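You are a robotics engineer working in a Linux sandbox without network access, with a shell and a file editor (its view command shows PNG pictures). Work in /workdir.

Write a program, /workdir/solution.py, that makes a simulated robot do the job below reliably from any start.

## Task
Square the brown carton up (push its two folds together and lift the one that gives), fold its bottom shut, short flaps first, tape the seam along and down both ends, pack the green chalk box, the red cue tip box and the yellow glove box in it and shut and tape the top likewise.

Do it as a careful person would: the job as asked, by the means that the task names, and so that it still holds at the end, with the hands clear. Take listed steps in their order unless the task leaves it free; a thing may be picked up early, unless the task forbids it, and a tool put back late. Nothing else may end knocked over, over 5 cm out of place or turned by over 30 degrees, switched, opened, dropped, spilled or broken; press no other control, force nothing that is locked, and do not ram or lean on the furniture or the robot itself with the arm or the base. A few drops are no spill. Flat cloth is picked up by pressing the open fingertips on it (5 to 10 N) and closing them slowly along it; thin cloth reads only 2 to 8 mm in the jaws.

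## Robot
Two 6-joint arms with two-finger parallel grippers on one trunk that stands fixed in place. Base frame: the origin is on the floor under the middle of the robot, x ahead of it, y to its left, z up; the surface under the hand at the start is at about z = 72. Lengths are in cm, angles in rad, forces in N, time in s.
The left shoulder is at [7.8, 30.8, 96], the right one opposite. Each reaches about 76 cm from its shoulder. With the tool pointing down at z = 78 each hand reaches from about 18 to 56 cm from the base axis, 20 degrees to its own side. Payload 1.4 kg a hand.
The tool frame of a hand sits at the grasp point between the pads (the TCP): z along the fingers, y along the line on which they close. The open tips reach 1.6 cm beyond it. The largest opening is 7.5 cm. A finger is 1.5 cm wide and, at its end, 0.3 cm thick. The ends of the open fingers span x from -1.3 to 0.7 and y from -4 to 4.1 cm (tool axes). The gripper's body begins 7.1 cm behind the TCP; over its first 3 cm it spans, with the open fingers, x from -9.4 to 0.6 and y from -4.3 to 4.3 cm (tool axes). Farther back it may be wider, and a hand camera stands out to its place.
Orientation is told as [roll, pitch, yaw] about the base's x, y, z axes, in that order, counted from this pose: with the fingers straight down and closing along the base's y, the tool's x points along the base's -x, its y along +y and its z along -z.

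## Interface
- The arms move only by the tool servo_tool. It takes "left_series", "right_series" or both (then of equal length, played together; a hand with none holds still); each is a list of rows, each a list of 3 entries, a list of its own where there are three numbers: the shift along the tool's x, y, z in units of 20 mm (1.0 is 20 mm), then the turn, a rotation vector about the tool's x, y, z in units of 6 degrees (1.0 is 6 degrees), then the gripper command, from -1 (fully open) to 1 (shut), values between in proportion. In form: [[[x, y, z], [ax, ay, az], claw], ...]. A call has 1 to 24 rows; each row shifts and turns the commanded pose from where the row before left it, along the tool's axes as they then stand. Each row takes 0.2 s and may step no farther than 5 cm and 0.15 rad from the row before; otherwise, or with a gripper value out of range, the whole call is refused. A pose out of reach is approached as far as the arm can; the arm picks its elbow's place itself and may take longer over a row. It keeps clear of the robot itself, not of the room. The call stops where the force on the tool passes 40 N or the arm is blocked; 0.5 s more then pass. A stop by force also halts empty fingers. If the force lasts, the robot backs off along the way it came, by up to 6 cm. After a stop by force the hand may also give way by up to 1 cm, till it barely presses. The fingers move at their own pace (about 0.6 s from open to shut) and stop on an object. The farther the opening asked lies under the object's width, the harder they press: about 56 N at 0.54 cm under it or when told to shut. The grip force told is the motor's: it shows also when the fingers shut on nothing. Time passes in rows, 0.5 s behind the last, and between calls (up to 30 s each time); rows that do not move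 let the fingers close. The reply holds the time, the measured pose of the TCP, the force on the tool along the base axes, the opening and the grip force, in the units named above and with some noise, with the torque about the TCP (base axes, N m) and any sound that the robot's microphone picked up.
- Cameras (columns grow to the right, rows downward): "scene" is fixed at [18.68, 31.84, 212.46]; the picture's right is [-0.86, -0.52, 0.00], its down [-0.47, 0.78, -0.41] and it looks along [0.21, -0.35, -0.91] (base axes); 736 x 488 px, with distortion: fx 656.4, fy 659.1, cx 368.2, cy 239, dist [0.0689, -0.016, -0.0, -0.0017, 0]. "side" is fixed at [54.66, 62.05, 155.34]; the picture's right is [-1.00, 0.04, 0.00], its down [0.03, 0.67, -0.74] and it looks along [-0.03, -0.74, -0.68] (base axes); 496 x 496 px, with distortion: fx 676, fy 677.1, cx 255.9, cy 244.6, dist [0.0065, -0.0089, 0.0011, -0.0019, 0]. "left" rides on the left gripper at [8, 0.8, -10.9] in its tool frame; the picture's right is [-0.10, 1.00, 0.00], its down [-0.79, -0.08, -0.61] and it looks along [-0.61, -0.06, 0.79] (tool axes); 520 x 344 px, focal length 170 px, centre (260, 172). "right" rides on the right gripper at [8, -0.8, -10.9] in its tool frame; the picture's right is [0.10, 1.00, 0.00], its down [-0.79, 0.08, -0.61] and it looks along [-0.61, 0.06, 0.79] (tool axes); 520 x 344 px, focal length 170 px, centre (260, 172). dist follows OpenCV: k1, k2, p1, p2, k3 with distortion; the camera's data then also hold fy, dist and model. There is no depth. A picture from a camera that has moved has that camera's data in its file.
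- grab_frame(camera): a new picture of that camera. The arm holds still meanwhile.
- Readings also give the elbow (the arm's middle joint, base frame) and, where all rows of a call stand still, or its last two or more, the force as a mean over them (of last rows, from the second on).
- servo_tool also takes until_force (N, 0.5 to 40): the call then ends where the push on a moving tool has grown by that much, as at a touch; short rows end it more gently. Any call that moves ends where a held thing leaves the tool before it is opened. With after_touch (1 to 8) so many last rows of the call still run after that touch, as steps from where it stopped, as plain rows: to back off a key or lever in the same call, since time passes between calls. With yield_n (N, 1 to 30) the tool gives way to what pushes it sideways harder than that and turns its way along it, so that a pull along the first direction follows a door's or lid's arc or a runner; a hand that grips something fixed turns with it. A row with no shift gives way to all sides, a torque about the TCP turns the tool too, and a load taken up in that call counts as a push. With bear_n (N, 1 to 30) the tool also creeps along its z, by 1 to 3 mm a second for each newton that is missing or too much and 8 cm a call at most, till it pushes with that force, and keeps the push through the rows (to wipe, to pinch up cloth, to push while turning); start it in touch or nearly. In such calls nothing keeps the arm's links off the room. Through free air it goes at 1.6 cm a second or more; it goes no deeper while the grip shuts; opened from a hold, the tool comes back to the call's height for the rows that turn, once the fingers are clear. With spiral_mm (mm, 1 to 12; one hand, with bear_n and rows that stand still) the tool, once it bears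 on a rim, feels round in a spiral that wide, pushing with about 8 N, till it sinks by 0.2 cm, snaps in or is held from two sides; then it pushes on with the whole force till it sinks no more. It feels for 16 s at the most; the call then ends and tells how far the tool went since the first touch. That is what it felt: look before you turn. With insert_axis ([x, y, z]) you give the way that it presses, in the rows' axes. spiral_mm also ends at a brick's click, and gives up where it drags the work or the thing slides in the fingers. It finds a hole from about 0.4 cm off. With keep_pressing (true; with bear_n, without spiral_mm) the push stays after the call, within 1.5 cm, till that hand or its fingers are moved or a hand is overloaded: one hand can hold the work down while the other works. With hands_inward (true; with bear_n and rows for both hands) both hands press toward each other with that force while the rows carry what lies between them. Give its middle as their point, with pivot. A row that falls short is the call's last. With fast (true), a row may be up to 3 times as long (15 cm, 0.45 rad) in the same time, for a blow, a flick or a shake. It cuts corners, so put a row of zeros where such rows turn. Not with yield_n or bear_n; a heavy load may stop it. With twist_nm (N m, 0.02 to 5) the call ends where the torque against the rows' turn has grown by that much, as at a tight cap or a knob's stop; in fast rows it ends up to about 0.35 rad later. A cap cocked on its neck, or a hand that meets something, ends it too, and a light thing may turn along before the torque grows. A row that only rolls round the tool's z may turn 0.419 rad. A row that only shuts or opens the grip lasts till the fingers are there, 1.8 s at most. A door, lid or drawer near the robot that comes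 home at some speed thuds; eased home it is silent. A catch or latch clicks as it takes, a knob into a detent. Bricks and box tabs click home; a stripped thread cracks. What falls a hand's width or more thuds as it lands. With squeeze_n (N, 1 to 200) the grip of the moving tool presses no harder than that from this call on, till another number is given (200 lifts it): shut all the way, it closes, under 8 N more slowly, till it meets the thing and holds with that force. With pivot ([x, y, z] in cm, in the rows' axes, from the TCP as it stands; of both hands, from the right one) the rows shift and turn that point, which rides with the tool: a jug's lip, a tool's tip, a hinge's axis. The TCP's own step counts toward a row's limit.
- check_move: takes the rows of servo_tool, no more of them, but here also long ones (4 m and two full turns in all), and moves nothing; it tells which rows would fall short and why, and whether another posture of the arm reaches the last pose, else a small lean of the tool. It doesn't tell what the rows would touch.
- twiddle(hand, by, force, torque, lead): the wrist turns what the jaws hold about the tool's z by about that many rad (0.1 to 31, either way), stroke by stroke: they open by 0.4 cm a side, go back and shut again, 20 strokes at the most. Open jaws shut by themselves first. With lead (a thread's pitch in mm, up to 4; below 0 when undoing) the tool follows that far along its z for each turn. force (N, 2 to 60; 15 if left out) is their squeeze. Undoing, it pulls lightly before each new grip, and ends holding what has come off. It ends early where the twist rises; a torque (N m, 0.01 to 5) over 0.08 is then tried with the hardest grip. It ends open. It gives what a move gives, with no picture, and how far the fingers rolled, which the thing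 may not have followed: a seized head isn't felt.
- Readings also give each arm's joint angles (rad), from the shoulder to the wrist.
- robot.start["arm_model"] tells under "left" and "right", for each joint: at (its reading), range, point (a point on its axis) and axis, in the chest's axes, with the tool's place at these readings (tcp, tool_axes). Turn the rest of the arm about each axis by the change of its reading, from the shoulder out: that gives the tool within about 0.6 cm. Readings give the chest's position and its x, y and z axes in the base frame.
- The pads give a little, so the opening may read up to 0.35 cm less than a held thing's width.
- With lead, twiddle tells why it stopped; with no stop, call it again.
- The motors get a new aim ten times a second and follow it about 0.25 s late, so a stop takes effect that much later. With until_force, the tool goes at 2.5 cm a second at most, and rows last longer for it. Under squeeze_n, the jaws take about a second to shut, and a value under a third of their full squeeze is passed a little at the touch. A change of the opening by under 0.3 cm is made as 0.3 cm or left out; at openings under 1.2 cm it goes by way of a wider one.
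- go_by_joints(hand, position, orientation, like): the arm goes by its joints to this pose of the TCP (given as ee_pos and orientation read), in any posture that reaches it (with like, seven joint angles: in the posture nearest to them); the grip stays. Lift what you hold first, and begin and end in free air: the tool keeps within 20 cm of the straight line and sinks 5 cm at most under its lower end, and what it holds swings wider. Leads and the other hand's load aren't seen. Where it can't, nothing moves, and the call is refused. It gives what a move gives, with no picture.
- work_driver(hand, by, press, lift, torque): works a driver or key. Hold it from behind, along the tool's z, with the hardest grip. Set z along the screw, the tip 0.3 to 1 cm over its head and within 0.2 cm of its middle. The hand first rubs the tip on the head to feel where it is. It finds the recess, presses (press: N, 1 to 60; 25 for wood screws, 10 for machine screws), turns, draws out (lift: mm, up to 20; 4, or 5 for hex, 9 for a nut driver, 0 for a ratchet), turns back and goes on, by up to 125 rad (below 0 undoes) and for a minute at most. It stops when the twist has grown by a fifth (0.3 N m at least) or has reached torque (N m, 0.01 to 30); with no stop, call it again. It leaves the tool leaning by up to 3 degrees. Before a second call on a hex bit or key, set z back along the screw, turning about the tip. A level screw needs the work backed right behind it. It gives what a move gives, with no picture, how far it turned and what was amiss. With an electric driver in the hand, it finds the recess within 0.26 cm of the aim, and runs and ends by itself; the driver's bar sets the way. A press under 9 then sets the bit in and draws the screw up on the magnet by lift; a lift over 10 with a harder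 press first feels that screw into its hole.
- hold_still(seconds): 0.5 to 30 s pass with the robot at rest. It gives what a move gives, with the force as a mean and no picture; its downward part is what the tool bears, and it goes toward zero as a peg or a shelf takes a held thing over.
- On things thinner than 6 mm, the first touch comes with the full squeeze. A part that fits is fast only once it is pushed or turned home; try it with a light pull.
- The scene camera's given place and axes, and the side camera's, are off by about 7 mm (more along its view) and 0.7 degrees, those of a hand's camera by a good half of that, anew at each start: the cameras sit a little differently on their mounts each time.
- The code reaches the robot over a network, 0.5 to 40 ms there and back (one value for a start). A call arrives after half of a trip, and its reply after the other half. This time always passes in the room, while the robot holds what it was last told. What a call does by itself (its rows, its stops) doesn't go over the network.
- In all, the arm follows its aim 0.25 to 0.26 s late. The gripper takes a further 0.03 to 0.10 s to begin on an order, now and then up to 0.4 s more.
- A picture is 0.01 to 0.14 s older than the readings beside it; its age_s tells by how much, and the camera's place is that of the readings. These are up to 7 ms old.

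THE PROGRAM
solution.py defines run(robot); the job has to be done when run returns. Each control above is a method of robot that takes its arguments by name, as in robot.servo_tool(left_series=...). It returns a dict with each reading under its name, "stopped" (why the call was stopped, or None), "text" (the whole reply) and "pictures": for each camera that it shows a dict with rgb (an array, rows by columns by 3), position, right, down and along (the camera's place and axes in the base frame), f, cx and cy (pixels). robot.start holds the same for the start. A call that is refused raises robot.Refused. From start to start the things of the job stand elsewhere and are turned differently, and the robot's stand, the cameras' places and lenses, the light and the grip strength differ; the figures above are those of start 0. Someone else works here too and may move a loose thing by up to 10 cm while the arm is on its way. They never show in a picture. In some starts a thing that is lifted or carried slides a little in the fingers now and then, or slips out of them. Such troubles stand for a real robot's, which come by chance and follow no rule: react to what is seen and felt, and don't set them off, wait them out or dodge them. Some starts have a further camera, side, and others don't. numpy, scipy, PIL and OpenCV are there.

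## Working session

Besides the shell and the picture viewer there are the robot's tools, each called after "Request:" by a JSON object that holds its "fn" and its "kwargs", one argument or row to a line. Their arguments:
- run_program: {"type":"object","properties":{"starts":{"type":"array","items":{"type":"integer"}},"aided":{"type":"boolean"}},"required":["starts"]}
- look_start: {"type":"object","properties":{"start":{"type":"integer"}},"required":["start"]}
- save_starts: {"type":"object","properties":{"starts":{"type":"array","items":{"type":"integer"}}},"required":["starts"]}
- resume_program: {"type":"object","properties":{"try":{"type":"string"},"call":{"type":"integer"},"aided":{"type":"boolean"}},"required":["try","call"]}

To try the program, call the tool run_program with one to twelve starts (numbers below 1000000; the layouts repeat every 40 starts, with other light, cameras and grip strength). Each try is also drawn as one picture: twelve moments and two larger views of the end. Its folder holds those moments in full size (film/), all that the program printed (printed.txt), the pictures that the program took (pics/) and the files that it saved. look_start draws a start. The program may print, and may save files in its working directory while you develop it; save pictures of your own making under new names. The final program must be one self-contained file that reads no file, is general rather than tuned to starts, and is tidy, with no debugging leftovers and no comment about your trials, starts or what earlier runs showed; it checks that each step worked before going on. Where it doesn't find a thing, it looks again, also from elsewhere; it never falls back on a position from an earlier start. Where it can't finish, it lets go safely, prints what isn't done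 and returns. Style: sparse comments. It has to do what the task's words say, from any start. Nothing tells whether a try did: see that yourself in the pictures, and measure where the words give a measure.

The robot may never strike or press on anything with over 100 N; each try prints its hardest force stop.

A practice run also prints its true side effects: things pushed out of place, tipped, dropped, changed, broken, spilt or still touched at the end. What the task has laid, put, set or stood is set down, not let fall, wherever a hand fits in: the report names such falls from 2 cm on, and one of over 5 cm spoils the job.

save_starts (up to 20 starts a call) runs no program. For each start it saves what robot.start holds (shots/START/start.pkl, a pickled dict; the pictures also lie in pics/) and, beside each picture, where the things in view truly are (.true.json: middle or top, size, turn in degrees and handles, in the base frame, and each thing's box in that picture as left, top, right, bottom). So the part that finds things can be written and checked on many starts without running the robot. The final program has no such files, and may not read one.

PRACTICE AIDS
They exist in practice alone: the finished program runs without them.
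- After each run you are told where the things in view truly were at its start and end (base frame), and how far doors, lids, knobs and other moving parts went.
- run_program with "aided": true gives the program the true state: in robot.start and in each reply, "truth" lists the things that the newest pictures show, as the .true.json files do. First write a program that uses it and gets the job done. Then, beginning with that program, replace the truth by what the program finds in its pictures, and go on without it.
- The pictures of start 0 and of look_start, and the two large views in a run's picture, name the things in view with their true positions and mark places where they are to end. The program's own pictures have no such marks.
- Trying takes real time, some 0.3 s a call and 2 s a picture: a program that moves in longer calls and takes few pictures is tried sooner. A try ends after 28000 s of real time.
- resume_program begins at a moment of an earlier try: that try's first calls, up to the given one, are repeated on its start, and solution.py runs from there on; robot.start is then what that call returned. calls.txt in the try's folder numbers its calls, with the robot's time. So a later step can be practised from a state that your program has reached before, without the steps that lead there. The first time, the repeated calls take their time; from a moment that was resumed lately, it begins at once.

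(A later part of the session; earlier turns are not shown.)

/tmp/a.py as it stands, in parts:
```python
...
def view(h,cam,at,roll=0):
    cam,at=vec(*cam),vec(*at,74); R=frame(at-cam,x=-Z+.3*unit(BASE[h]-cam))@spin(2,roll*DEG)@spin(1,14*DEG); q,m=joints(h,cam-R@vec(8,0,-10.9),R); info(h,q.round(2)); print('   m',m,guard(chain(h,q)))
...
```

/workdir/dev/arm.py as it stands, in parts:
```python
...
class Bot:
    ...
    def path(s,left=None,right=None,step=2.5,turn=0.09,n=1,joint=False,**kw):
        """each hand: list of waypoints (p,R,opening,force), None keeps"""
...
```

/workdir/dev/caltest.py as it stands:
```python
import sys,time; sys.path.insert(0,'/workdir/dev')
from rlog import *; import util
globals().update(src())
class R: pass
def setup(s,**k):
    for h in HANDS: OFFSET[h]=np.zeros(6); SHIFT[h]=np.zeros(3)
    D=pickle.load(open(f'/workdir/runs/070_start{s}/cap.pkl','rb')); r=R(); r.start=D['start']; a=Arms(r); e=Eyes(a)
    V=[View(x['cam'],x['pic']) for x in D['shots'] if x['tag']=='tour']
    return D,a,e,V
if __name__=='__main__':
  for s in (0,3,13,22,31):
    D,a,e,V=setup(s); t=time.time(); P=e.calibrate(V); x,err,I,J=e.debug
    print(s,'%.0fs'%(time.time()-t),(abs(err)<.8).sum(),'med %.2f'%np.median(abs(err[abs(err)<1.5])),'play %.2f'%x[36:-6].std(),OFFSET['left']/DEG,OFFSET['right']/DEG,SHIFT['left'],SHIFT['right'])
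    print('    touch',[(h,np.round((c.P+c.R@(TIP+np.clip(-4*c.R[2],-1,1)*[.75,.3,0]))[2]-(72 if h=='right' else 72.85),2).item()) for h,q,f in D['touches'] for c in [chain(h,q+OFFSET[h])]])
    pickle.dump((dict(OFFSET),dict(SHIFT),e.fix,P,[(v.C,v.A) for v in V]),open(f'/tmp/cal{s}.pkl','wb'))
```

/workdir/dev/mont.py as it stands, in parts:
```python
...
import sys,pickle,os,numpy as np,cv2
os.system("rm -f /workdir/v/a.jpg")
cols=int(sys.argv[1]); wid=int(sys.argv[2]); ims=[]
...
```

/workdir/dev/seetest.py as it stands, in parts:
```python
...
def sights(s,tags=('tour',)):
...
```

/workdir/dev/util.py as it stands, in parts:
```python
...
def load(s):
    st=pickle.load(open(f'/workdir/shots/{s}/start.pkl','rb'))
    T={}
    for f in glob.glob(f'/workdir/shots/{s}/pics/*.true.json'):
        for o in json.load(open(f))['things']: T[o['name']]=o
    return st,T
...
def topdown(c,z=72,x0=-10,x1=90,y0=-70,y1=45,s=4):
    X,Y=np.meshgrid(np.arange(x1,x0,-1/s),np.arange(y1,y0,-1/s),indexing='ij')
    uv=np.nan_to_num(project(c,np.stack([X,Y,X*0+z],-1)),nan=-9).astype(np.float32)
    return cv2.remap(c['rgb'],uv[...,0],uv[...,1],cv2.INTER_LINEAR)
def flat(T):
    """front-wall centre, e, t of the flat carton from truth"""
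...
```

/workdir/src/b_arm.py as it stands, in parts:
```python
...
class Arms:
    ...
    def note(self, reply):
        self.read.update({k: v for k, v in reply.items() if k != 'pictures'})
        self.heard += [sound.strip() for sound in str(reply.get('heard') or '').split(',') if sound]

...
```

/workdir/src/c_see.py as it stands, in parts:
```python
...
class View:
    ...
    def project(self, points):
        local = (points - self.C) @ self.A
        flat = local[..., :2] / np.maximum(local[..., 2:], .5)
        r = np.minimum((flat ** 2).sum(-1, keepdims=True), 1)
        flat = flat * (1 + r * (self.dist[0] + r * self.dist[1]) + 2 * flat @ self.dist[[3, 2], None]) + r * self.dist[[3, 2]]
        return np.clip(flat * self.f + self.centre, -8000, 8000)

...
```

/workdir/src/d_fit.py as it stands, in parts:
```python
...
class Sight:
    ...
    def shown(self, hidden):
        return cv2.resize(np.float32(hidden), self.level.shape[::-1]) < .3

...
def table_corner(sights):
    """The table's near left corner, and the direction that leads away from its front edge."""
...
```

```bash
cd /workdir; for r in 051 058 060 061 062 064 065 069; do echo "#### $r"; sed -n '/^def run/,$p' runs/${r}_start2/solution.py; done
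```

```text
#### 051
def run(robot):
    b=Bot(robot); b.snap()
    m,u,v=rect(b); top=17.7; print(m,u,v)
    shortflaps(b,m,u,top)
    b.mark('shorts')
    for k in ('left','right'): assert b.truth[f'brown carton {k} bottom flap']['now']>84
    m,u,v=rect(b)
    fold(b,'left',m,v,7.4,top,90,lambda a:carton(m,u,v,top,(90,90),(a,0)),False,7)
    b.mark('one')
    assert b.truth[f'brown carton front bottom flap']['now']>28
    m,u,v=rect(b)
    fold(b,'right',m,-v,7.4,top,90,lambda a:carton(m,u,v,top,(90,90),(35,a)),False,7)
    b.mark('two')
#### 058
def run(robot):
    b=Bot(robot); b.snap()
    m,u,v=rect(b); top=18.1; T=m+top*Z; cl=closed(m,u,v,17.7)
    def gun(s,z,al,F=(0,0),**kw):
        at=T+s*u+z*Z; b.go(right=gunforce(gunhand(HOLD,at,u,al),at,F[0]*u+F[1]*Z),step=.6,**kw)
    def say(tag,cams=()):
        r,G=rollerat(b); print('   ',tag,np.round([(r-T)@k for k in (u,v,Z)],1),'pitch %.0f'%(np.arctan2(-G[2,0],G[2,1])/D),'F',np.round([A(b.last['right_force'])@k for k in (u,v,Z)]))
        if cams: b.snap(tag,cams)
    gun(-14,-5,84); gun(-12.6,-5,84); gun(-12.6,-5,84,(3,0)); say('3N'); gun(-12.6,-5,84,(6,0)); say('6N')
    gun(-12.6,-3,84,(6,0)); say('-3'); gun(-12.6,-1,84,(6,0)); say('-1',('side',))
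    for z in (0,.6,1.2,1.8,2.4):
        gun(-12.6,z,84,(5,0)); say(z)
        if (rollerat(b)[0]-T)@u>-11.7: break
    gun(-11,1.2,82,(1,-4)); say('on'); gun(-11,1.2,82,(1,-7)); say('press',('side',))
    gun(-5,1.2,78,(1,-7)); say('-5',('side','scene'))
    at=T+2*u+5.5*v
    R=leftspot(b,at,cone(leans=(25,35,45,55)),cl,[(T+k*u+1.2*Z,a) for k,a in ((-4,78),(0,70),(4,65),(8,55),(12,45))]+[(T+12.6*u-7*Z,al) for al in (70,40)],u,0)
    p,R0=b.goal('left'); b.go(left=[p+3*Z+v,None,None,0*Z])
    b.go(left=[tip(at+2.5*Z,R,-Z),R,0]); b.go(left=[tip(at,R,-Z),None,None,-3*Z],step=.6); b.go(left=[None,None,None,-14*Z])
    gun(9,1.2,48,(1,-6))
    gun(11.4,1.2,45,(1,-3)); gun(13,.8,45,(0,0)); gun(13,-1,45,(0,-1)); gun(12.6,-1,45,(-5,0)); say('round')
    gun(12.6,-4,45,(-5,-2)); say('down'); b.mark('down')
    for al in (55,65,75,85,95,105):
        f=max(1.2,2.5*np.cos((114-al)*D)); gun(11.4+f,-4,al,(-6,-1)); say(f'cut{al}',('side',) if al in (75,105) else ())
    b.mark()
#### 060
def run(robot):
    b=Bot(robot); b.snap(); cl0=tent(b)
    m,u,v=rect(b); top=18.1; cl=np.vstack([closed(m,u,v,17.7),cl0]); tree=cKDTree(cl0)
    P=m+8.7*Z-2*u; best={}; u,v=v,u
    wall=np.vstack([sheet(P+g*7.8*u+k*Z,16*v,16*Z,1.5) for g in(1,-1) for k in (3,)])
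    for h,g in S.items():
        C=cone(-g*u,leans=(30,40,50,60),rolls=16); Pp=P+g*u*10.4-C@[-.1,0,1.6]; B=body(h,Pp,C)[2]; C=C[(tree.query(B)[0]-RAD).min(1)>2.5]
        best[h]=rate(h,[P+g*u*k+z*Z for k,z in ((10.4,0),(8.8,0),(8.8,9))],C,[wall]*3)
    RL,RR,sc,info=pair(best['left'],best['right']); R=dict(left=RL,right=RR); print(sc,info,RL[:,2],RR[:,2])
    def at(h,out,up=0,F=0): g=S[h]; return [tip(P+g*u*(7.8+out)+up*Z,R[h],-g*u),R[h],0,-g*u*F]
    for h in S: assert not travel(b,h,*at(h,2.5)[:2],cl,0)['stopped']
    b.go(**{h:at(h,.5) for h in S},step=1); b.go(**{h:at(h,0,0,7) for h in S},step=.5); b.snap('sq'); b.show()
    b.mark('squeezed')
    for up in (2,4,6,9): b.go(**{h:at(h,0,up,7) for h in S},step=.5); b.snap(str(up))
    b.show(); b.go(**{h:at(h,0,9,4) for h in S},n=6); b.snap('4N'); b.mark()
#### 061
def run(robot):
    b=Bot(robot); u=rz(154*D)@[1,0,0]; v=np.cross(u,Z); G={h:b.goal(h) for h in S}
    def go(s,z,F=6,**k):
        b.go(**{h:[G[h][0]+s*u+(z-17.7)*Z,None,0,-S[h]*v*F] for h in S},**k); b.snap(f'{s},{z}')
        T=b.truth; print('    ',[T['brown carton '+k]['centre'] for k in ('left wall','left top flap','right wall','right top flap') if T['brown carton '+k]['t']==b.last['t']],b.pose('left')[0][2],b.pose('right')[0][2])
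    go(-2,21.5,step=1); go(-2,21.5,n=8); go(0,17,step=.6); go(4,13,step=.6); go(4,9.2,step=.5); go(2,9,step=.5); b.show()
    b.go(**{h:[b.goal(h)[0]+S[h]*v*3,None,0,0*Z] for h in S},step=.7); b.snap('free',('side','scene')); b.mark()
#### 062
def run(robot):
    b=Bot(robot); b.snap(); m,u,v=rect(b); print(m,u,v)
    cl=np.vstack([carton(m,u,v,10.3),tent(b)])
    travel(b,'right',A([30,-36,100]),DOWN,cl,0)
    m1=A([40,2,72.]); h=shift(b,m,u,m1,u,10.3,cl); m,u,v=rect(b); print(m,u)
    if not __debug__: m=m1
    cl=np.vstack([carton(m,u,v,10.3),tent(b)])
    if h=='right': travel(b,'right',A([30,-36,100]),DOWN,cl,0)
    pack(b,'left','green chalk box',m,u,v,(3.1,.8),0,cl)
    for name,spot,cross in (('red cue tip box',(-3.1,.8),0),('yellow glove box',(0,3.8),1)):
        c,a,size=boxpose(b,name); top=c+size[2]/2*Z; to=A([50,21,top[2]]); slide(b,'left',top,to,cl); b.snap('slid'); print(b.truth[name])
        if not __debug__: b.truth[name]['centre']=to-size[2]/2*Z
        assert np.linalg.norm(boxpose(b,name)[0]-to)<5
        pack(b,'left',name,m,u,v,spot,cross,cl)
    b.mark('packed')
#### 064
def run(robot):
    b=Bot(robot); b.snap(); m,u,v=rect(b); print(m,u,v)
    cl=np.vstack([carton(m,u,v,10.3),tent(b)])
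    for name,spot,cross in (('red cue tip box',(-3.1,.8),0),('yellow glove box',(0,3.8),1)):
        for k in range(4):
            c,a,size=boxpose(b,name); top=c+size[2]/2*Z; to=A([50,21,top[2]]); n=np.linalg.norm(to-top)
            if n<2.5: break
            if n>15: to=A([58,14,top[2]])
            slide(b,'left',top,to,cl); b.snap('slid'); print(to,b.truth[name]['centre'],b.truth[name]['yaw'])
            if not __debug__: b.truth[name]['centre']=to-size[2]/2*Z
        assert n<2.5
        pack(b,'left',name,m,u,v,spot,cross,cl); m,u,v=rect(b)
    b.mark('packed')
    m1=A([42,-7,72.]); h=shift(b,m,u,m1,rz(150*D)@[1,0,0],10.3,cl); m,u,v=rect(b); print(m,u); b.mark('shifted')
    if not __debug__: m=m1
    shortflaps(b,m,u,10.3); b.mark('shorts')
#### 065
def run(robot):
    b=Bot(robot); b.snap(); m,u,v=rect(b); top=10.3; L=tent(b)
    fold(b,'left',m,v,7.4,top,90,lambda a:carton(m,u,v,top,(90,90),(a,0)),False,7); m,u,v=rect(b)
    fold(b,'right',m,-v,7.4,top,90,lambda a:carton(m,u,v,top,(90,90),(35,a)),False,7); m,u,v=rect(b); b.mark('longs')
    T=m+10.7*Z; cl=np.vstack([closed(m,u,v,top),L]); op=np.vstack([closed(m,u,v,top,50),L])
    g,G=gunpose(b); b.hold=HOLD; p=g+G@HOLD[0]; R=G@HOLD[1]
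    travel(b,'right',p+9*Z,R,op,4.5); b.go(right=[p+1.0*Z],step=1.5); b.go(right=[p],step=.5)
    b.go(right=[None,None,0],n=6,squeeze_n=200); b.load['right']=(4.6,A([6.5,-1.4,0]))
    b.go(right=[p+6*Z],step=1); b.go(right=[p+[6,0,20]])
    def gun(s,z,al,F=(0,0),step=.6,**kw):
        at=T+s*u+z*Z; b.go(right=gunforce(gunhand(HOLD,at,u,al),at,F[0]*u+F[1]*Z),step=step,**kw)
    def say(tag,cams=()):
        r,G=rollerat(b); print('   ',tag,np.round([(r-T)@k for k in (u,v,Z)],1),'pitch %.0f'%(np.arctan2(-G[2,0],G[2,1])/D),'F',np.round([A(b.last['right_force'])@k for k in (u,v,Z)]))
        if cams: b.snap(tag,cams)
    R=leftspot(b,T+7*u,straddles(v),cl,[(T-14*u-6*Z,82),(T-12.5*u+1.2*Z,82),(T-4*u+1.2*Z,78)],u,5)
    travel(b,'left',tip(T+7*u+6.5*Z,R,-Z),R,op,5/abs(R[:,1]@v))
    b.go(left=[tip(T+7*u,R,-Z),None,None,-4*Z],step=.6); b.go(left=[None,None,None,-14*Z])
    travel(b,'right',*gunhand(HOLD,T-15*u+1*Z,u,84),cl,extra=GUNT); b.mark('ready')
    gun(-14.5,-5,84); gun(-12.6,-5,84); gun(-12.6,-5,84,(6,0)); say('6N')
    gun(-12.6,-1,84,(6,0)); say('-1')
    for z in (0,.6,1.2,1.8,2.4):
        gun(-12.6,z,84,(5,0)); say(z)
        if (rollerat(b)[0]-T)@u>-11.7: break
    gun(-11,1.2,82,(1,-4)); say('on'); gun(-11,1.2,82,(1,-7))
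    gun(-5,1.2,78,(1,-7)); say('-5',('side',))
    at=T+2*u+5.5*v
    R=leftspot(b,at,cone(leans=(25,35,45,55)),cl,[(T+k*u+1.2*Z,a) for k,a in ((-4,78),(0,70),(4,65),(8,58),(12,52))]+[(T+12.6*u-7*Z,al) for al in (65,50)],u,0)
    p,R0=b.goal('left'); b.go(left=[p+3*Z+v,None,None,0*Z])
    b.go(left=[tip(at+2.5*Z,R,-Z),R,0]); b.go(left=[tip(at,R,-Z),None,None,-3*Z],step=.6); b.go(left=[None,None,None,-14*Z])
    gun(9,1.2,52,(1,-6))
    gun(11.4,1.2,48,(1,-3)); gun(13,.8,48,(0,0)); gun(13,-1,48,(0,-1)); gun(12.6,-1,48,(-5,0)); say('round')
    gun(12.6,-4.5,48,(-5,-2)); say('down'); b.mark('down')
    for al in (56,64): gun(12.8,-4.5,al,(-6,-1)); say(f'cut{al}')
    gun(16,-3,60); gun(16,5,60,step=1.5); gun(8,9,70,step=2); say('off',('side','scene'))
    p,R0=b.goal('left'); b.go(left=[p+3*Z+v,None,None,0*Z]); b.go(left=[p+5*Z+8*v]); b.snap('end',('side','scene','left'))
    look(b,'left',T+11.4*u-3*Z,-u-Z,cl,18); b.mark()
#### 069
def run(robot):
    b=Bot(robot); b.snap(); m,u,v=rect(b); top=10.3; L=tent(b)
    T=m+10.7*Z; cl=np.vstack([closed(m,u,v,top),L])
    def at(): r,G=rollerat(b); return A([(r-T)@k for k in (u,v,Z)])
    def gun(s,z,al,F=(0,0),step=.6,**kw):
        p=T+s*u+z*Z; b.go(right=gunforce(gunhand(HOLD,p,u,al),p,F[0]*u+F[1]*Z),step=step,**kw)
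        r,G=rollerat(b); print('   ',(s,z,al,F),np.round(at(),1),'p %.0f'%(np.arctan2(-G[2,0],G[2,1])/D),'F',np.round([A(b.last['right_force'])@k for k in (u,v,Z)]))
    b.go(left=[None,None,None,-16*Z]); b.show(hands=['left'])
    gun(-14.5,-3.3,84); gun(-12.6,-3.3,84); gun(-12.6,-3.3,84,(4.5,0)); gun(-12.6,-2,84,(4.5,0)); gun(-12.6,-.8,84,(4.5,0)); sw=at()[0]; b.snap('wall')
    for z in (0,.4,.8,1.2,1.6,2.,2.4,2.8):
        gun(-12.6,z,84,(4.5,0))
        if at()[0]>sw+1.1: break
    s=round(float(at()[0]),1); z=round(float(at()[2]),1)
    gun(s+.5,z,82,(0,-4)); gun(s+.5,1.6,82,(0,-7))
    assert at()[2]>.5
    gun(-5,1.6,78,(1,-7)); b.snap('-5',('side',)); b.mark('-5')
    p=T+2*u+5.5*v
    R=leftspot(b,p,cone(leans=(25,35,45,55)),cl,[(T+k*u+1.2*Z,a) for k,a in ((-4,78),(0,70),(4,65),(8,58),(12,52))]+[(T+12.6*u-7*Z,al) for al in (65,50)],u,0)
    p0,R0=b.goal('left'); b.go(left=[p0+3*Z+v,None,None,0*Z])
    b.go(left=[tip(p+2.5*Z,R,-Z),R,0]); b.go(left=[tip(p,R,-Z),None,None,-3*Z],step=.6); b.go(left=[None,None,None,-20*Z])
    gun(9,1.6,50,(1,-7))
    gun(11,1.6,46,(1,-5)); gun(12.4,1.6,46,(0,-3));  gun(13.2,1,46,(0,-1)); gun(13,-.4,46,(0,-1)); gun(12.6,-.6,46,(-4.5,0))
    gun(12.6,-3,46,(-4.5,-1)); b.mark('down')
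    for al in (52,58,64): gun(12.7,-3,al,(-4.5,-1))
    gun(16,-3,64); gun(16,5,60,step=1.5); gun(8,9,70,step=2); b.snap('off',('side','scene'))
    p,R0=b.goal('left'); b.go(left=[p+3*Z+v,None,None,0*Z]); b.go(left=[p+5*Z+8*v]); b.snap('end',('side','scene','left'))
    m,u,v=rect(b); T=m+10.7*Z
    look(b,'left',T+11.4*u-3*Z,-u-Z,cl,18)
    p=A([28,-42,75.2]); G=rz(-87*D); travel(b,'right',p+G@HOLD[0]+16*Z,G@HOLD[1],cl,extra=GUNT)
    b.go(right=[p+G@HOLD[0]+2*Z],step=2); b.go(right=[p+G@HOLD[0]-.3*Z],step=.5); b.load['right']=(0,0*Z); b.go(right=[]);  b.go(right=[None,None,5],n=4); b.go(right=[p+G@HOLD[0]+20*Z]); b.snap('gun',('right',)); gunsay(b)
    look(b,'right',T-11.4*u-5*Z,u+.6*v-Z,cl,14)
    b.mark()
```

```bash
cd /workdir; cat > dev/lay2.py <<'EOF'
import sys; sys.path.insert(0,'/workdir/dev')
from util import *
a,b=int(sys.argv[1]),int(sys.argv[2]); ims=[]
for s in range(a,b):
    st,T=load(s); im=topdown(st['pictures']['scene'],73,0,80,-65,35,s=2.5).copy(); px=lambda p:(int((35-p[1])*2.5),int((80-p[0])*2.5))
    def rect(c,yaw,w,h,col):
        e=np.array([np.cos(np.radians(yaw)),np.sin(np.radians(yaw))]); t=np.array([-e[1],e[0]]); cv2.polylines(im,[np.array([px(np.array(c[:2])+i*w/2*e+j*h/2*t) for i,j in((1,1),(1,-1),(-1,-1),(-1,1))])],1,col,1)
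    c,e,t=flat(T); rect(c+7.5*e,np.degrees(np.arctan2(e[1],e[0])),37,25.2,(255,255,255))
    for n,o in T.items():
        if n.endswith(' box'): rect(o['centre'],o['yaw'],*o['size'][:2],{'g':(0,255,0),'r':(255,0,0),'y':(255,255,0)}[n[0]])
        if 'leaflet' in n or 'gun' in n: rect(o['centre'],o['yaw'],*o['size'][:2],(255,0,255))
    for y in (30,-30): cv2.circle(im,px([6,y]),int(50*2.5),(0,255,255),1)
    cv2.putText(im,str(s),(3,15),0,.6,(255,255,255),2); ims.append(im)
cv2.imwrite('/workdir/v/a.jpg',np.vstack([np.hstack(ims[i:i+8]) for i in range(0,len(ims),8)])[...,::-1],[1,88])
EOF
python3 dev/lay2.py 0 40
```

```text
(no output)
```

View /workdir/v/a.jpg

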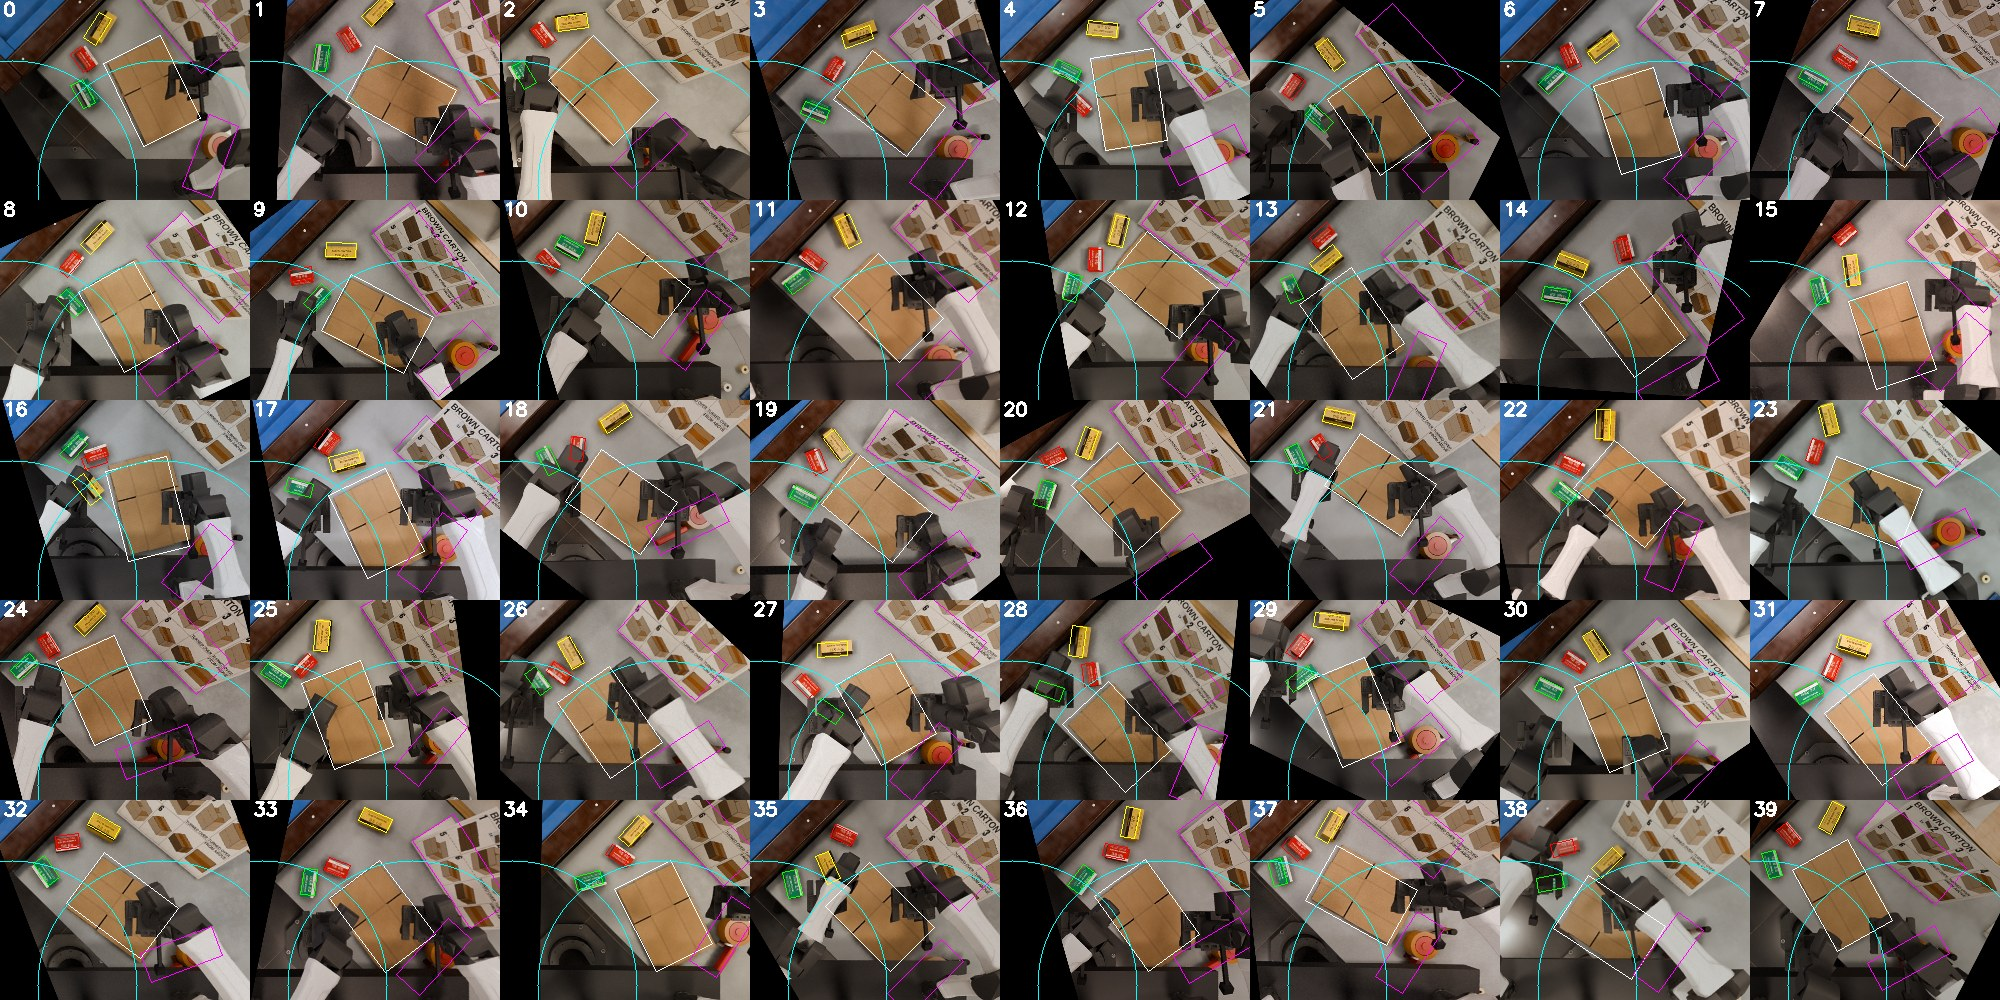

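```bash
cd /workdir; cat > /tmp/t.py <<'EOF'
import sys; sys.path.insert(0,'/workdir/dev')
from seetest import *
for s in (0,3,31):
    D,a,e,S,P=sights(s); corner,away=table_corner(S); E=np.cross(Z,away); out=[]
    g=np.stack(np.meshgrid(np.arange(5,35,1.),np.arange(-3,25,.25),indexing='ij'),-1); pts=corner+g[...,:1]*away+g[...,1:]*E
    for z in range(4,15):
        M=[]
        for k in S:
            w=np.float32(k.view.project(pts+z*Z)); ok=cv2.remap(np.float32(k.shown(k.hidden)),w,None,1)>.9; b=cv2.remap(np.float32((k.hue<-100)&(k.strength>.3)),w,None,1)
            M.append(np.where(ok&(((pts+z*Z-k.view.C)@k.view.A[:,2])>5),b,np.nan))
        M=np.array(M); out.append((z,round(float(np.nanmean(np.nanvar(M,0)))*100,2),float(g[0,np.argmax(np.nanmean(M,(0,1))>.5),1])))
    print(s,out)
EOF
python3 /tmp/t.py 2>/dev/null
```

```text
0 [(4, 6.05, 16.75), (5, 4.6, 15.25), (6, 3.09, 13.75), (7, 1.75, 12.0), (8, 1.3, 10.75), (9, 2.66, 9.5), (10, 4.36, 8.0), (11, 6.05, 6.5), (12, 7.75, 5.0), (13, 9.19, 3.5), (14, 9.67, 2.0)]
3 [(4, 6.76, 16.25), (5, 5.53, 14.75), (6, 4.35, 13.5), (7, 3.2, 12.0), (8, 2.35, 10.5), (9, 3.35, 9.5), (10, 4.95, 8.25), (11, 6.64, 6.75), (12, 8.28, 5.5), (13, 9.69, 4.25), (14, 10.39, 3.0)]
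31 [(4, 7.05, 15.75), (5, 5.81, 14.5), (6, 4.65, 13.25), (7, 3.49, 11.75), (8, 2.94, 10.25), (9, 4.19, 9.0), (10, 5.79, 7.25), (11, 7.3, 6.0), (12, 8.67, 4.75), (13, 10.01, 4.25), (14, 10.2, 3.25)]
```

```bash
cd /workdir; ls; ls src dev; wc -l src/*.py; cat src/a_geo.py
```

```text
dev
pics
runs
shots
solution.py
src
start0
state
tab.py
v
dev:
__pycache__
acc.py
arm.py
ba.py
build.py
caltest.py
cap.py
chroma.py
clear.py
errfit.py
fake.py
fake2.py
guardfit.py
keepfit.py
kin.py
lay2.py
layouts.py
lib.py
logw.py
mont.py
plan.py
rich.py
rlog.py
seetest.py
sfm.py
steps.py
util.py

src:
a_geo.py
b_arm.py
c_see.py
d_fit.py
  268 src/a_geo.py
  219 src/b_arm.py
  131 src/c_see.py
  167 src/d_fit.py
  785 total
"""Square up a flat carton, tape its bottom, pack three boxes in it and tape its top."""
import re
from collections import namedtuple

import cv2
import numpy as np
from numpy.linalg import norm
from scipy.optimize import minimize
from scipy.sparse import coo_matrix
from scipy.sparse.csgraph import connected_components, dijkstra
from scipy.spatial.transform import Rotation

DEG = np.pi / 180
X, Y, Z = np.eye(3)
TABLE = 72.0
HANDS = ('left', 'right')
OTHER = {'left': 'right', 'right': 'left'}


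class Trouble(Exception):
    """A step has not worked."""


# ---------------------------------------------------------------- geometry

def vec(*values):
    return np.array(values, float)


def unit(v):
    return v / norm(v, axis=-1, keepdims=True)


def wrap(angle, period=360):
    return (angle + period / 2) % period - period / 2


def heading(degrees):
    return np.cos(degrees * DEG) * X + np.sin(degrees * DEG) * Y


def bearing(v):
    return np.arctan2(v[1], v[0]) / DEG


def spin(axis, angle):
    i, j = (axis + 1) % 3, (axis + 2) % 3
    M = np.zeros(np.shape(angle) + (3, 3))
    M[..., axis, axis] = 1
    M[..., i, i] = M[..., j, j] = np.cos(angle)
    M[..., j, i] = np.sin(angle)
    M[..., i, j] = -np.sin(angle)
    return M


def turn(axis, degrees):
    return Rotation.from_rotvec(axis * degrees * DEG).as_matrix()


def rotvec(R):
    return Rotation.from_matrix(R).as_rotvec()


def frame(z, x=None, y=None):
    z = unit(z)
    y = unit(np.cross(z, np.cross(y, z) if x is None else x))
    return np.column_stack([np.cross(y, z), y, z])


def cone(axis, leans, rolls=16):
    """Tool orientations whose z leans from the axis by the given angles, in all directions and rolls."""
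    base, found = frame(axis, x=vec(1, .01, .02)), []
    for lean in leans:
        for way in np.linspace(0, 360, max(1, round(24 * np.sin(lean * DEG))), endpoint=False):
            found.append(base @ turn(heading(way), lean) @ spin(2, np.arange(rolls) * 2 * np.pi / rolls))
    return np.concatenate(found)


def place(P, R, points):
    return P[..., None, :] + points @ np.swapaxes(R, -1, -2)


def block(middle, a, b, c):
    """A box given by its middle and three half edges."""
    return np.array([middle, a, b, c], float)


SIGNS = np.array([[1, i, j, k] for i in (-1, 1) for j in (-1, 1) for k in (-1, 1)], float)


def distance(points, blocks):
    """From each point to the nearest block; below zero inside one."""
    flat = points.reshape(-1, 3).T.astype(np.float32)
    best = np.full(flat.shape[1], 99, np.float32)
    for b in np.asarray(blocks, np.float32):
        half = norm(b[1:], axis=1, keepdims=True)
        d = abs(b[1:] / half @ (flat - b[0][:, None])) - half
        best = np.minimum(best, np.sqrt((np.maximum(d, 0) ** 2).sum(0)) + np.minimum(d.max(0), 0))
    return best.reshape(points.shape[:-1])


# ---------------------------------------------------------------- the arms' model

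SIDE = {'left': -1, 'right': 1}
BASE = {h: vec(6, -30 * SIDE[h], 96) for h in HANDS}
LOW = vec(-2.583, -1.536, .035, -1.536, .035, -2.059)
HIGH = vec(3.019, 2.059, 3.054, 1.536, 3.107, 2.059)
# Set by the calibration: true less read joint angles, and how far each arm's base lies from its place.
OFFSET = {h: np.zeros(6) for h in HANDS}
SHIFT = {h: np.zeros(3) for h in HANDS}
STIFFNESS = vec(80, 80, 80, 10, 10, 10)
FRICTION = vec(.42, .9, .65, .7, .6, .6) * DEG
FRICTION_LOADED = vec(.4, 1., 1.2, 1.3, 1.2, 1.3) * DEG
UPPER, FORE, WRIST, TOOL = 26.4, vec(24.5, 0, 6), 7.4, vec(4.4, 0, 16.63)
AHEAD = spin(1, np.pi / 2)
TIP = vec(-.1, 0, 1.6)
PLATE = block(vec(-7.3, 0, 83.65), 20 * X, 39.7 * Y, 1.65 * Z)
TRUNK = [PLATE] + [block(BASE[h] - 5 * Z, 4.4 * X, 4.4 * Y, 6 * Z) for h in HANDS]
TOP = block(vec(0, 0, TABLE - 50), 300 * X, 300 * Y, 50 * Z)

# Balls (x, y, z, radius) round the robot's parts.
HAND_BALLS = vec([0, 0, 0, 1.2], [-1.5, 0, -3.5, 2.5], [-2, 2, -8, 2.6], [-2, -2, -8, 2.6], [-7, 2, -8, 2.6],
                 [-7, -2, -8, 2.6], [-4.4, 0, -12.5, 3.2], [8, 0, -10.9, 2.6], [4, 0, -10, 2.6])
FORE_BALLS = vec([0, 0, 0, 5.5], [3.5, 0, 3.5, 4.6], [10, 0, 5.5, 4.6], [15, 0, 6.5, 4], [19.5, 0, 7, 4],
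                 [24.5, 0, 6, 5.5])
WRIST_BALLS = vec([3.7, 0, 4.4, 3.9], [7.7, 0, 6.8, 3.7], [7, 0, -.3, 3.4])
UPPER_BALLS = vec([0, 0, -8, 4], [0, 0, -15, 4])
GUARD_BALLS = vec([-3.9, 0, -5.8, 10.3], [8.6, 0, -13.8, 4.9], [-4.4, 0, -16.63, 6.5])
BODY_BALLS = vec(*([x, y, -8.6, 1.6] for x in (-7.9, -4.4, -.9) for y in (-2.8, 0, 2.8)), [-4.4, 0, -12.5, 3.3],
                 [8, .6, -11.2, 1.8], [8, -.6, -11.2, 1.8], [5.3, 0, -11.2, 1], [2.6, 0, -11.2, 1])
FINGER_BALLS = vec([.3, .15, 1.3, .3], [-.7, .15, 1.3, .3], [.2, .3, -.4, .4], [0, .45, -2.2, .55], [0, .55, -4, .65],
                   [0, .65, -5.8, .75], [-1.9, .3, 0, .4], [-3.2, .4, -1.4, .5], [-4.5, .45, -2.7, .55],
                   [-6.5, .55, -3.6, .65], [-8.7, .6, -4.6, .7], [-8.7, .65, -6.3, .75])
NOTHING = np.zeros((0, 4))

Chain = namedtuple('Chain', 'P R turret upper fore wrist shoulder elbow bend cuff')


def chain(h, Q):
    g, q = SIDE[h], np.moveaxis(Q, -1, 0)
    turret, pitch = spin(2, g * q[0]), q[1] + q[2] - np.pi / 2
    upper, fore, wrist = (turret @ spin(1, a) for a in (q[1], pitch, pitch + q[3]))
    shoulder = BASE[h] + SHIFT[h] + 2 * turret[..., 0]
    elbow = shoulder + UPPER * upper[..., 2]
    bend = elbow + fore @ FORE
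    cuff = bend + WRIST * wrist[..., 0]
    R = wrist @ spin(2, -g * (q[4] - np.pi / 2)) @ spin(0, g * q[5]) @ AHEAD
    return Chain(cuff + R @ TOOL, R, turret, upper, fore, wrist, shoulder, elbow, bend, cuff)


def slack(h, Q):
    return np.minimum(Q - OFFSET[h] - LOW, HIGH - Q + OFFSET[h]).min(-1)


def limited(h, Q, margin=0):
    return np.clip(Q, LOW + OFFSET[h] + margin, HIGH + OFFSET[h] - margin)


def joints(h, P, R):
    """Inverse kinematics: the joint angles, and the margin (rad) to their limits and to full stretch."""
    g, fore = SIDE[h], norm(FORE)
    W = P - R @ TOOL - BASE[h] - SHIFT[h]
    swing = np.arctan2(W[..., 1], W[..., 0])
    N = spin(2, -swing) @ R @ AHEAD.T
    yaw, roll = np.arcsin(np.clip(N[..., 1, 0], -1, 1)), np.arctan2(-N[..., 1, 2], N[..., 1, 1])
    pitch = (np.arctan2(-N[..., 2, 0], N[..., 0, 0]) + 2) % (2 * np.pi) - 2
    r, z = np.hypot(W[..., 0], W[..., 1]) - 2 - WRIST * np.cos(pitch), W[..., 2] + WRIST * np.sin(pitch)
    span = np.hypot(r, z)
    knee = np.arccos(np.clip((span ** 2 - UPPER ** 2 - fore ** 2) / (2 * UPPER * fore), -1, 1))
    lift = np.arctan2(r, z) - np.arctan2(fore * np.sin(knee), UPPER + fore * np.cos(knee))
    knee = knee + np.arctan2(FORE[2], FORE[0])
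    Q = np.stack([g * swing, lift, knee, pitch - lift - knee + np.pi / 2, np.pi / 2 - g * yaw, g * roll], -1)
    return Q, np.minimum(slack(h, Q), (UPPER + fore - span) / 8)


def spring(h, c, force, moment=0):
    """How far the soft joints must be led ahead for the tool to exert a force and a moment about the TCP."""
    y = c.turret[..., 1]
    axes = np.stack([SIDE[h] * c.turret[..., 2], y, y, y, -SIDE[h] * c.wrist[..., 2], SIDE[h] * c.R[..., 2]], -2)
    arms = c.P[..., None, :] - np.stack([BASE[h] + 0 * c.P, c.shoulder, c.elbow, c.bend, c.cuff, c.cuff], -2)
    torques = np.cross(arms / 100, force[..., None, :]) + (moment + 0 * force)[..., None, :]
    return (axes * torques).sum(-1) / STIFFNESS


def balls(P, R, local):
    centres = place(P, R, local[:, :3])
    return np.concatenate([centres, np.broadcast_to(local[:, 3:], centres.shape[:-1] + (1,))], -1)


def links(c):
    return np.concatenate([balls(c.elbow, c.fore, FORE_BALLS), balls(c.bend, c.wrist, WRIST_BALLS),
                           balls(c.elbow, c.upper, UPPER_BALLS)], -2)


def hull(c, held=NOTHING):
    return np.concatenate([balls(c.P, c.R, np.vstack([HAND_BALLS, held])), links(c)], -2)


def skin(c, opening, held=NOTHING):
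    finger = FINGER_BALLS + [0, opening / 2, 0, 0]
    return balls(c.P, c.R, np.vstack([finger, finger * [1, -1, 1, 1], BODY_BALLS, held]))


def room(B, blocks):
    return (distance(B[..., :3], blocks) - B[..., 3]).min(-1)


def apart(A, B):
    gaps = norm(A[..., :, None, :3] - B[..., None, :, :3], axis=-1) - A[..., :, None, 3] - B[..., None, :, 3]
    return gaps.min((-1, -2))


def guard(h, Q):
    """The room left before the robot, going by its readings, refuses to come nearer to its own trunk."""
    c = chain(h, Q - OFFSET[h])
    return np.minimum(room(balls(c.P - SHIFT[h], c.R, GUARD_BALLS), TRUNK), distance(c.bend - SHIFT[h], [PLATE]) - 5)


def tcp(point, R, push=None):
    """The TCP that puts the fingertips at a point; with a push, the corner of them that leads."""
    if push is None:
        return point - R @ TIP
    lead = np.clip(4 * unit(push) @ R, -1, 1) * [.75, .3, 0]
    return point - (R @ (lead + TIP)[..., None])[..., 0]


Stage = namedtuple('Stage', 'P R blocks opening force held', defaults=(0, 0 * Z, NOTHING))
Options = namedtuple('Options', 'index score hulls')


def rate(h, stages, cost=0, keep=60):
    """Rank candidate hand poses (the first axis of each stage) by the least room they leave, in cm."""
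    n = max(len(s.P) if s.P.ndim > 1 else 1 for s in stages)
    index, score, cost = np.arange(n), np.full(n, 3.), cost + np.zeros(n)
    found = [joints(h, np.broadcast_to(s.P, (n, 3)), np.broadcast_to(s.R, (n, 3, 3))) for s in stages]
    score = np.minimum(score, 10 * np.min([margin for _, margin in found], 0))

    def prune(most):
        order = np.argsort(cost[index] - score)[:most]
        order = order[score[order] > min(0, score.max() - .5)]
        return index[order], score[order]

    led = []
    index, score = prune(n)
    for s, (Q, _) in zip(stages, found):
        led.append(Q.copy())
        if s.force.any():
            led[-1][index] += spring(h, chain(h, Q[index]), s.force)
            score = np.minimum(score, 10 * slack(h, led[-1][index]) + .5)
            score = np.minimum(score, guard(h, led[-1][index]) + .5)
        score = np.minimum(score, guard(h, Q[index]))
    for s, (Q, _) in zip(stages, found):
        index, score = prune(1500)
        c = chain(h, Q[index])
        score = np.minimum(score, np.minimum(room(links(c), s.blocks), 3 * room(skin(c, s.opening, s.held), s.blocks)))
    index, score = prune(keep)
    return Options(index, score - cost[index], [hull(chain(h, Q[index]), s.held) for s, Q in zip(stages, led)])


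def pair(first, second, together):
    """The best two options, given which of their stages happen together."""
    gap = np.min([apart(first.hulls[i][:, None], second.hulls[j][None]) for i, j in together], 0)
    a, b = first.score[:, None], second.score[None]
    score = np.minimum(gap - 1, np.minimum(a, b))
    i, j = np.unravel_index((score + .1 * (a + b) + .03 * np.minimum(gap, 8)).argmax(), score.shape)
    return first.index[i], second.index[j], score[i, j]
```

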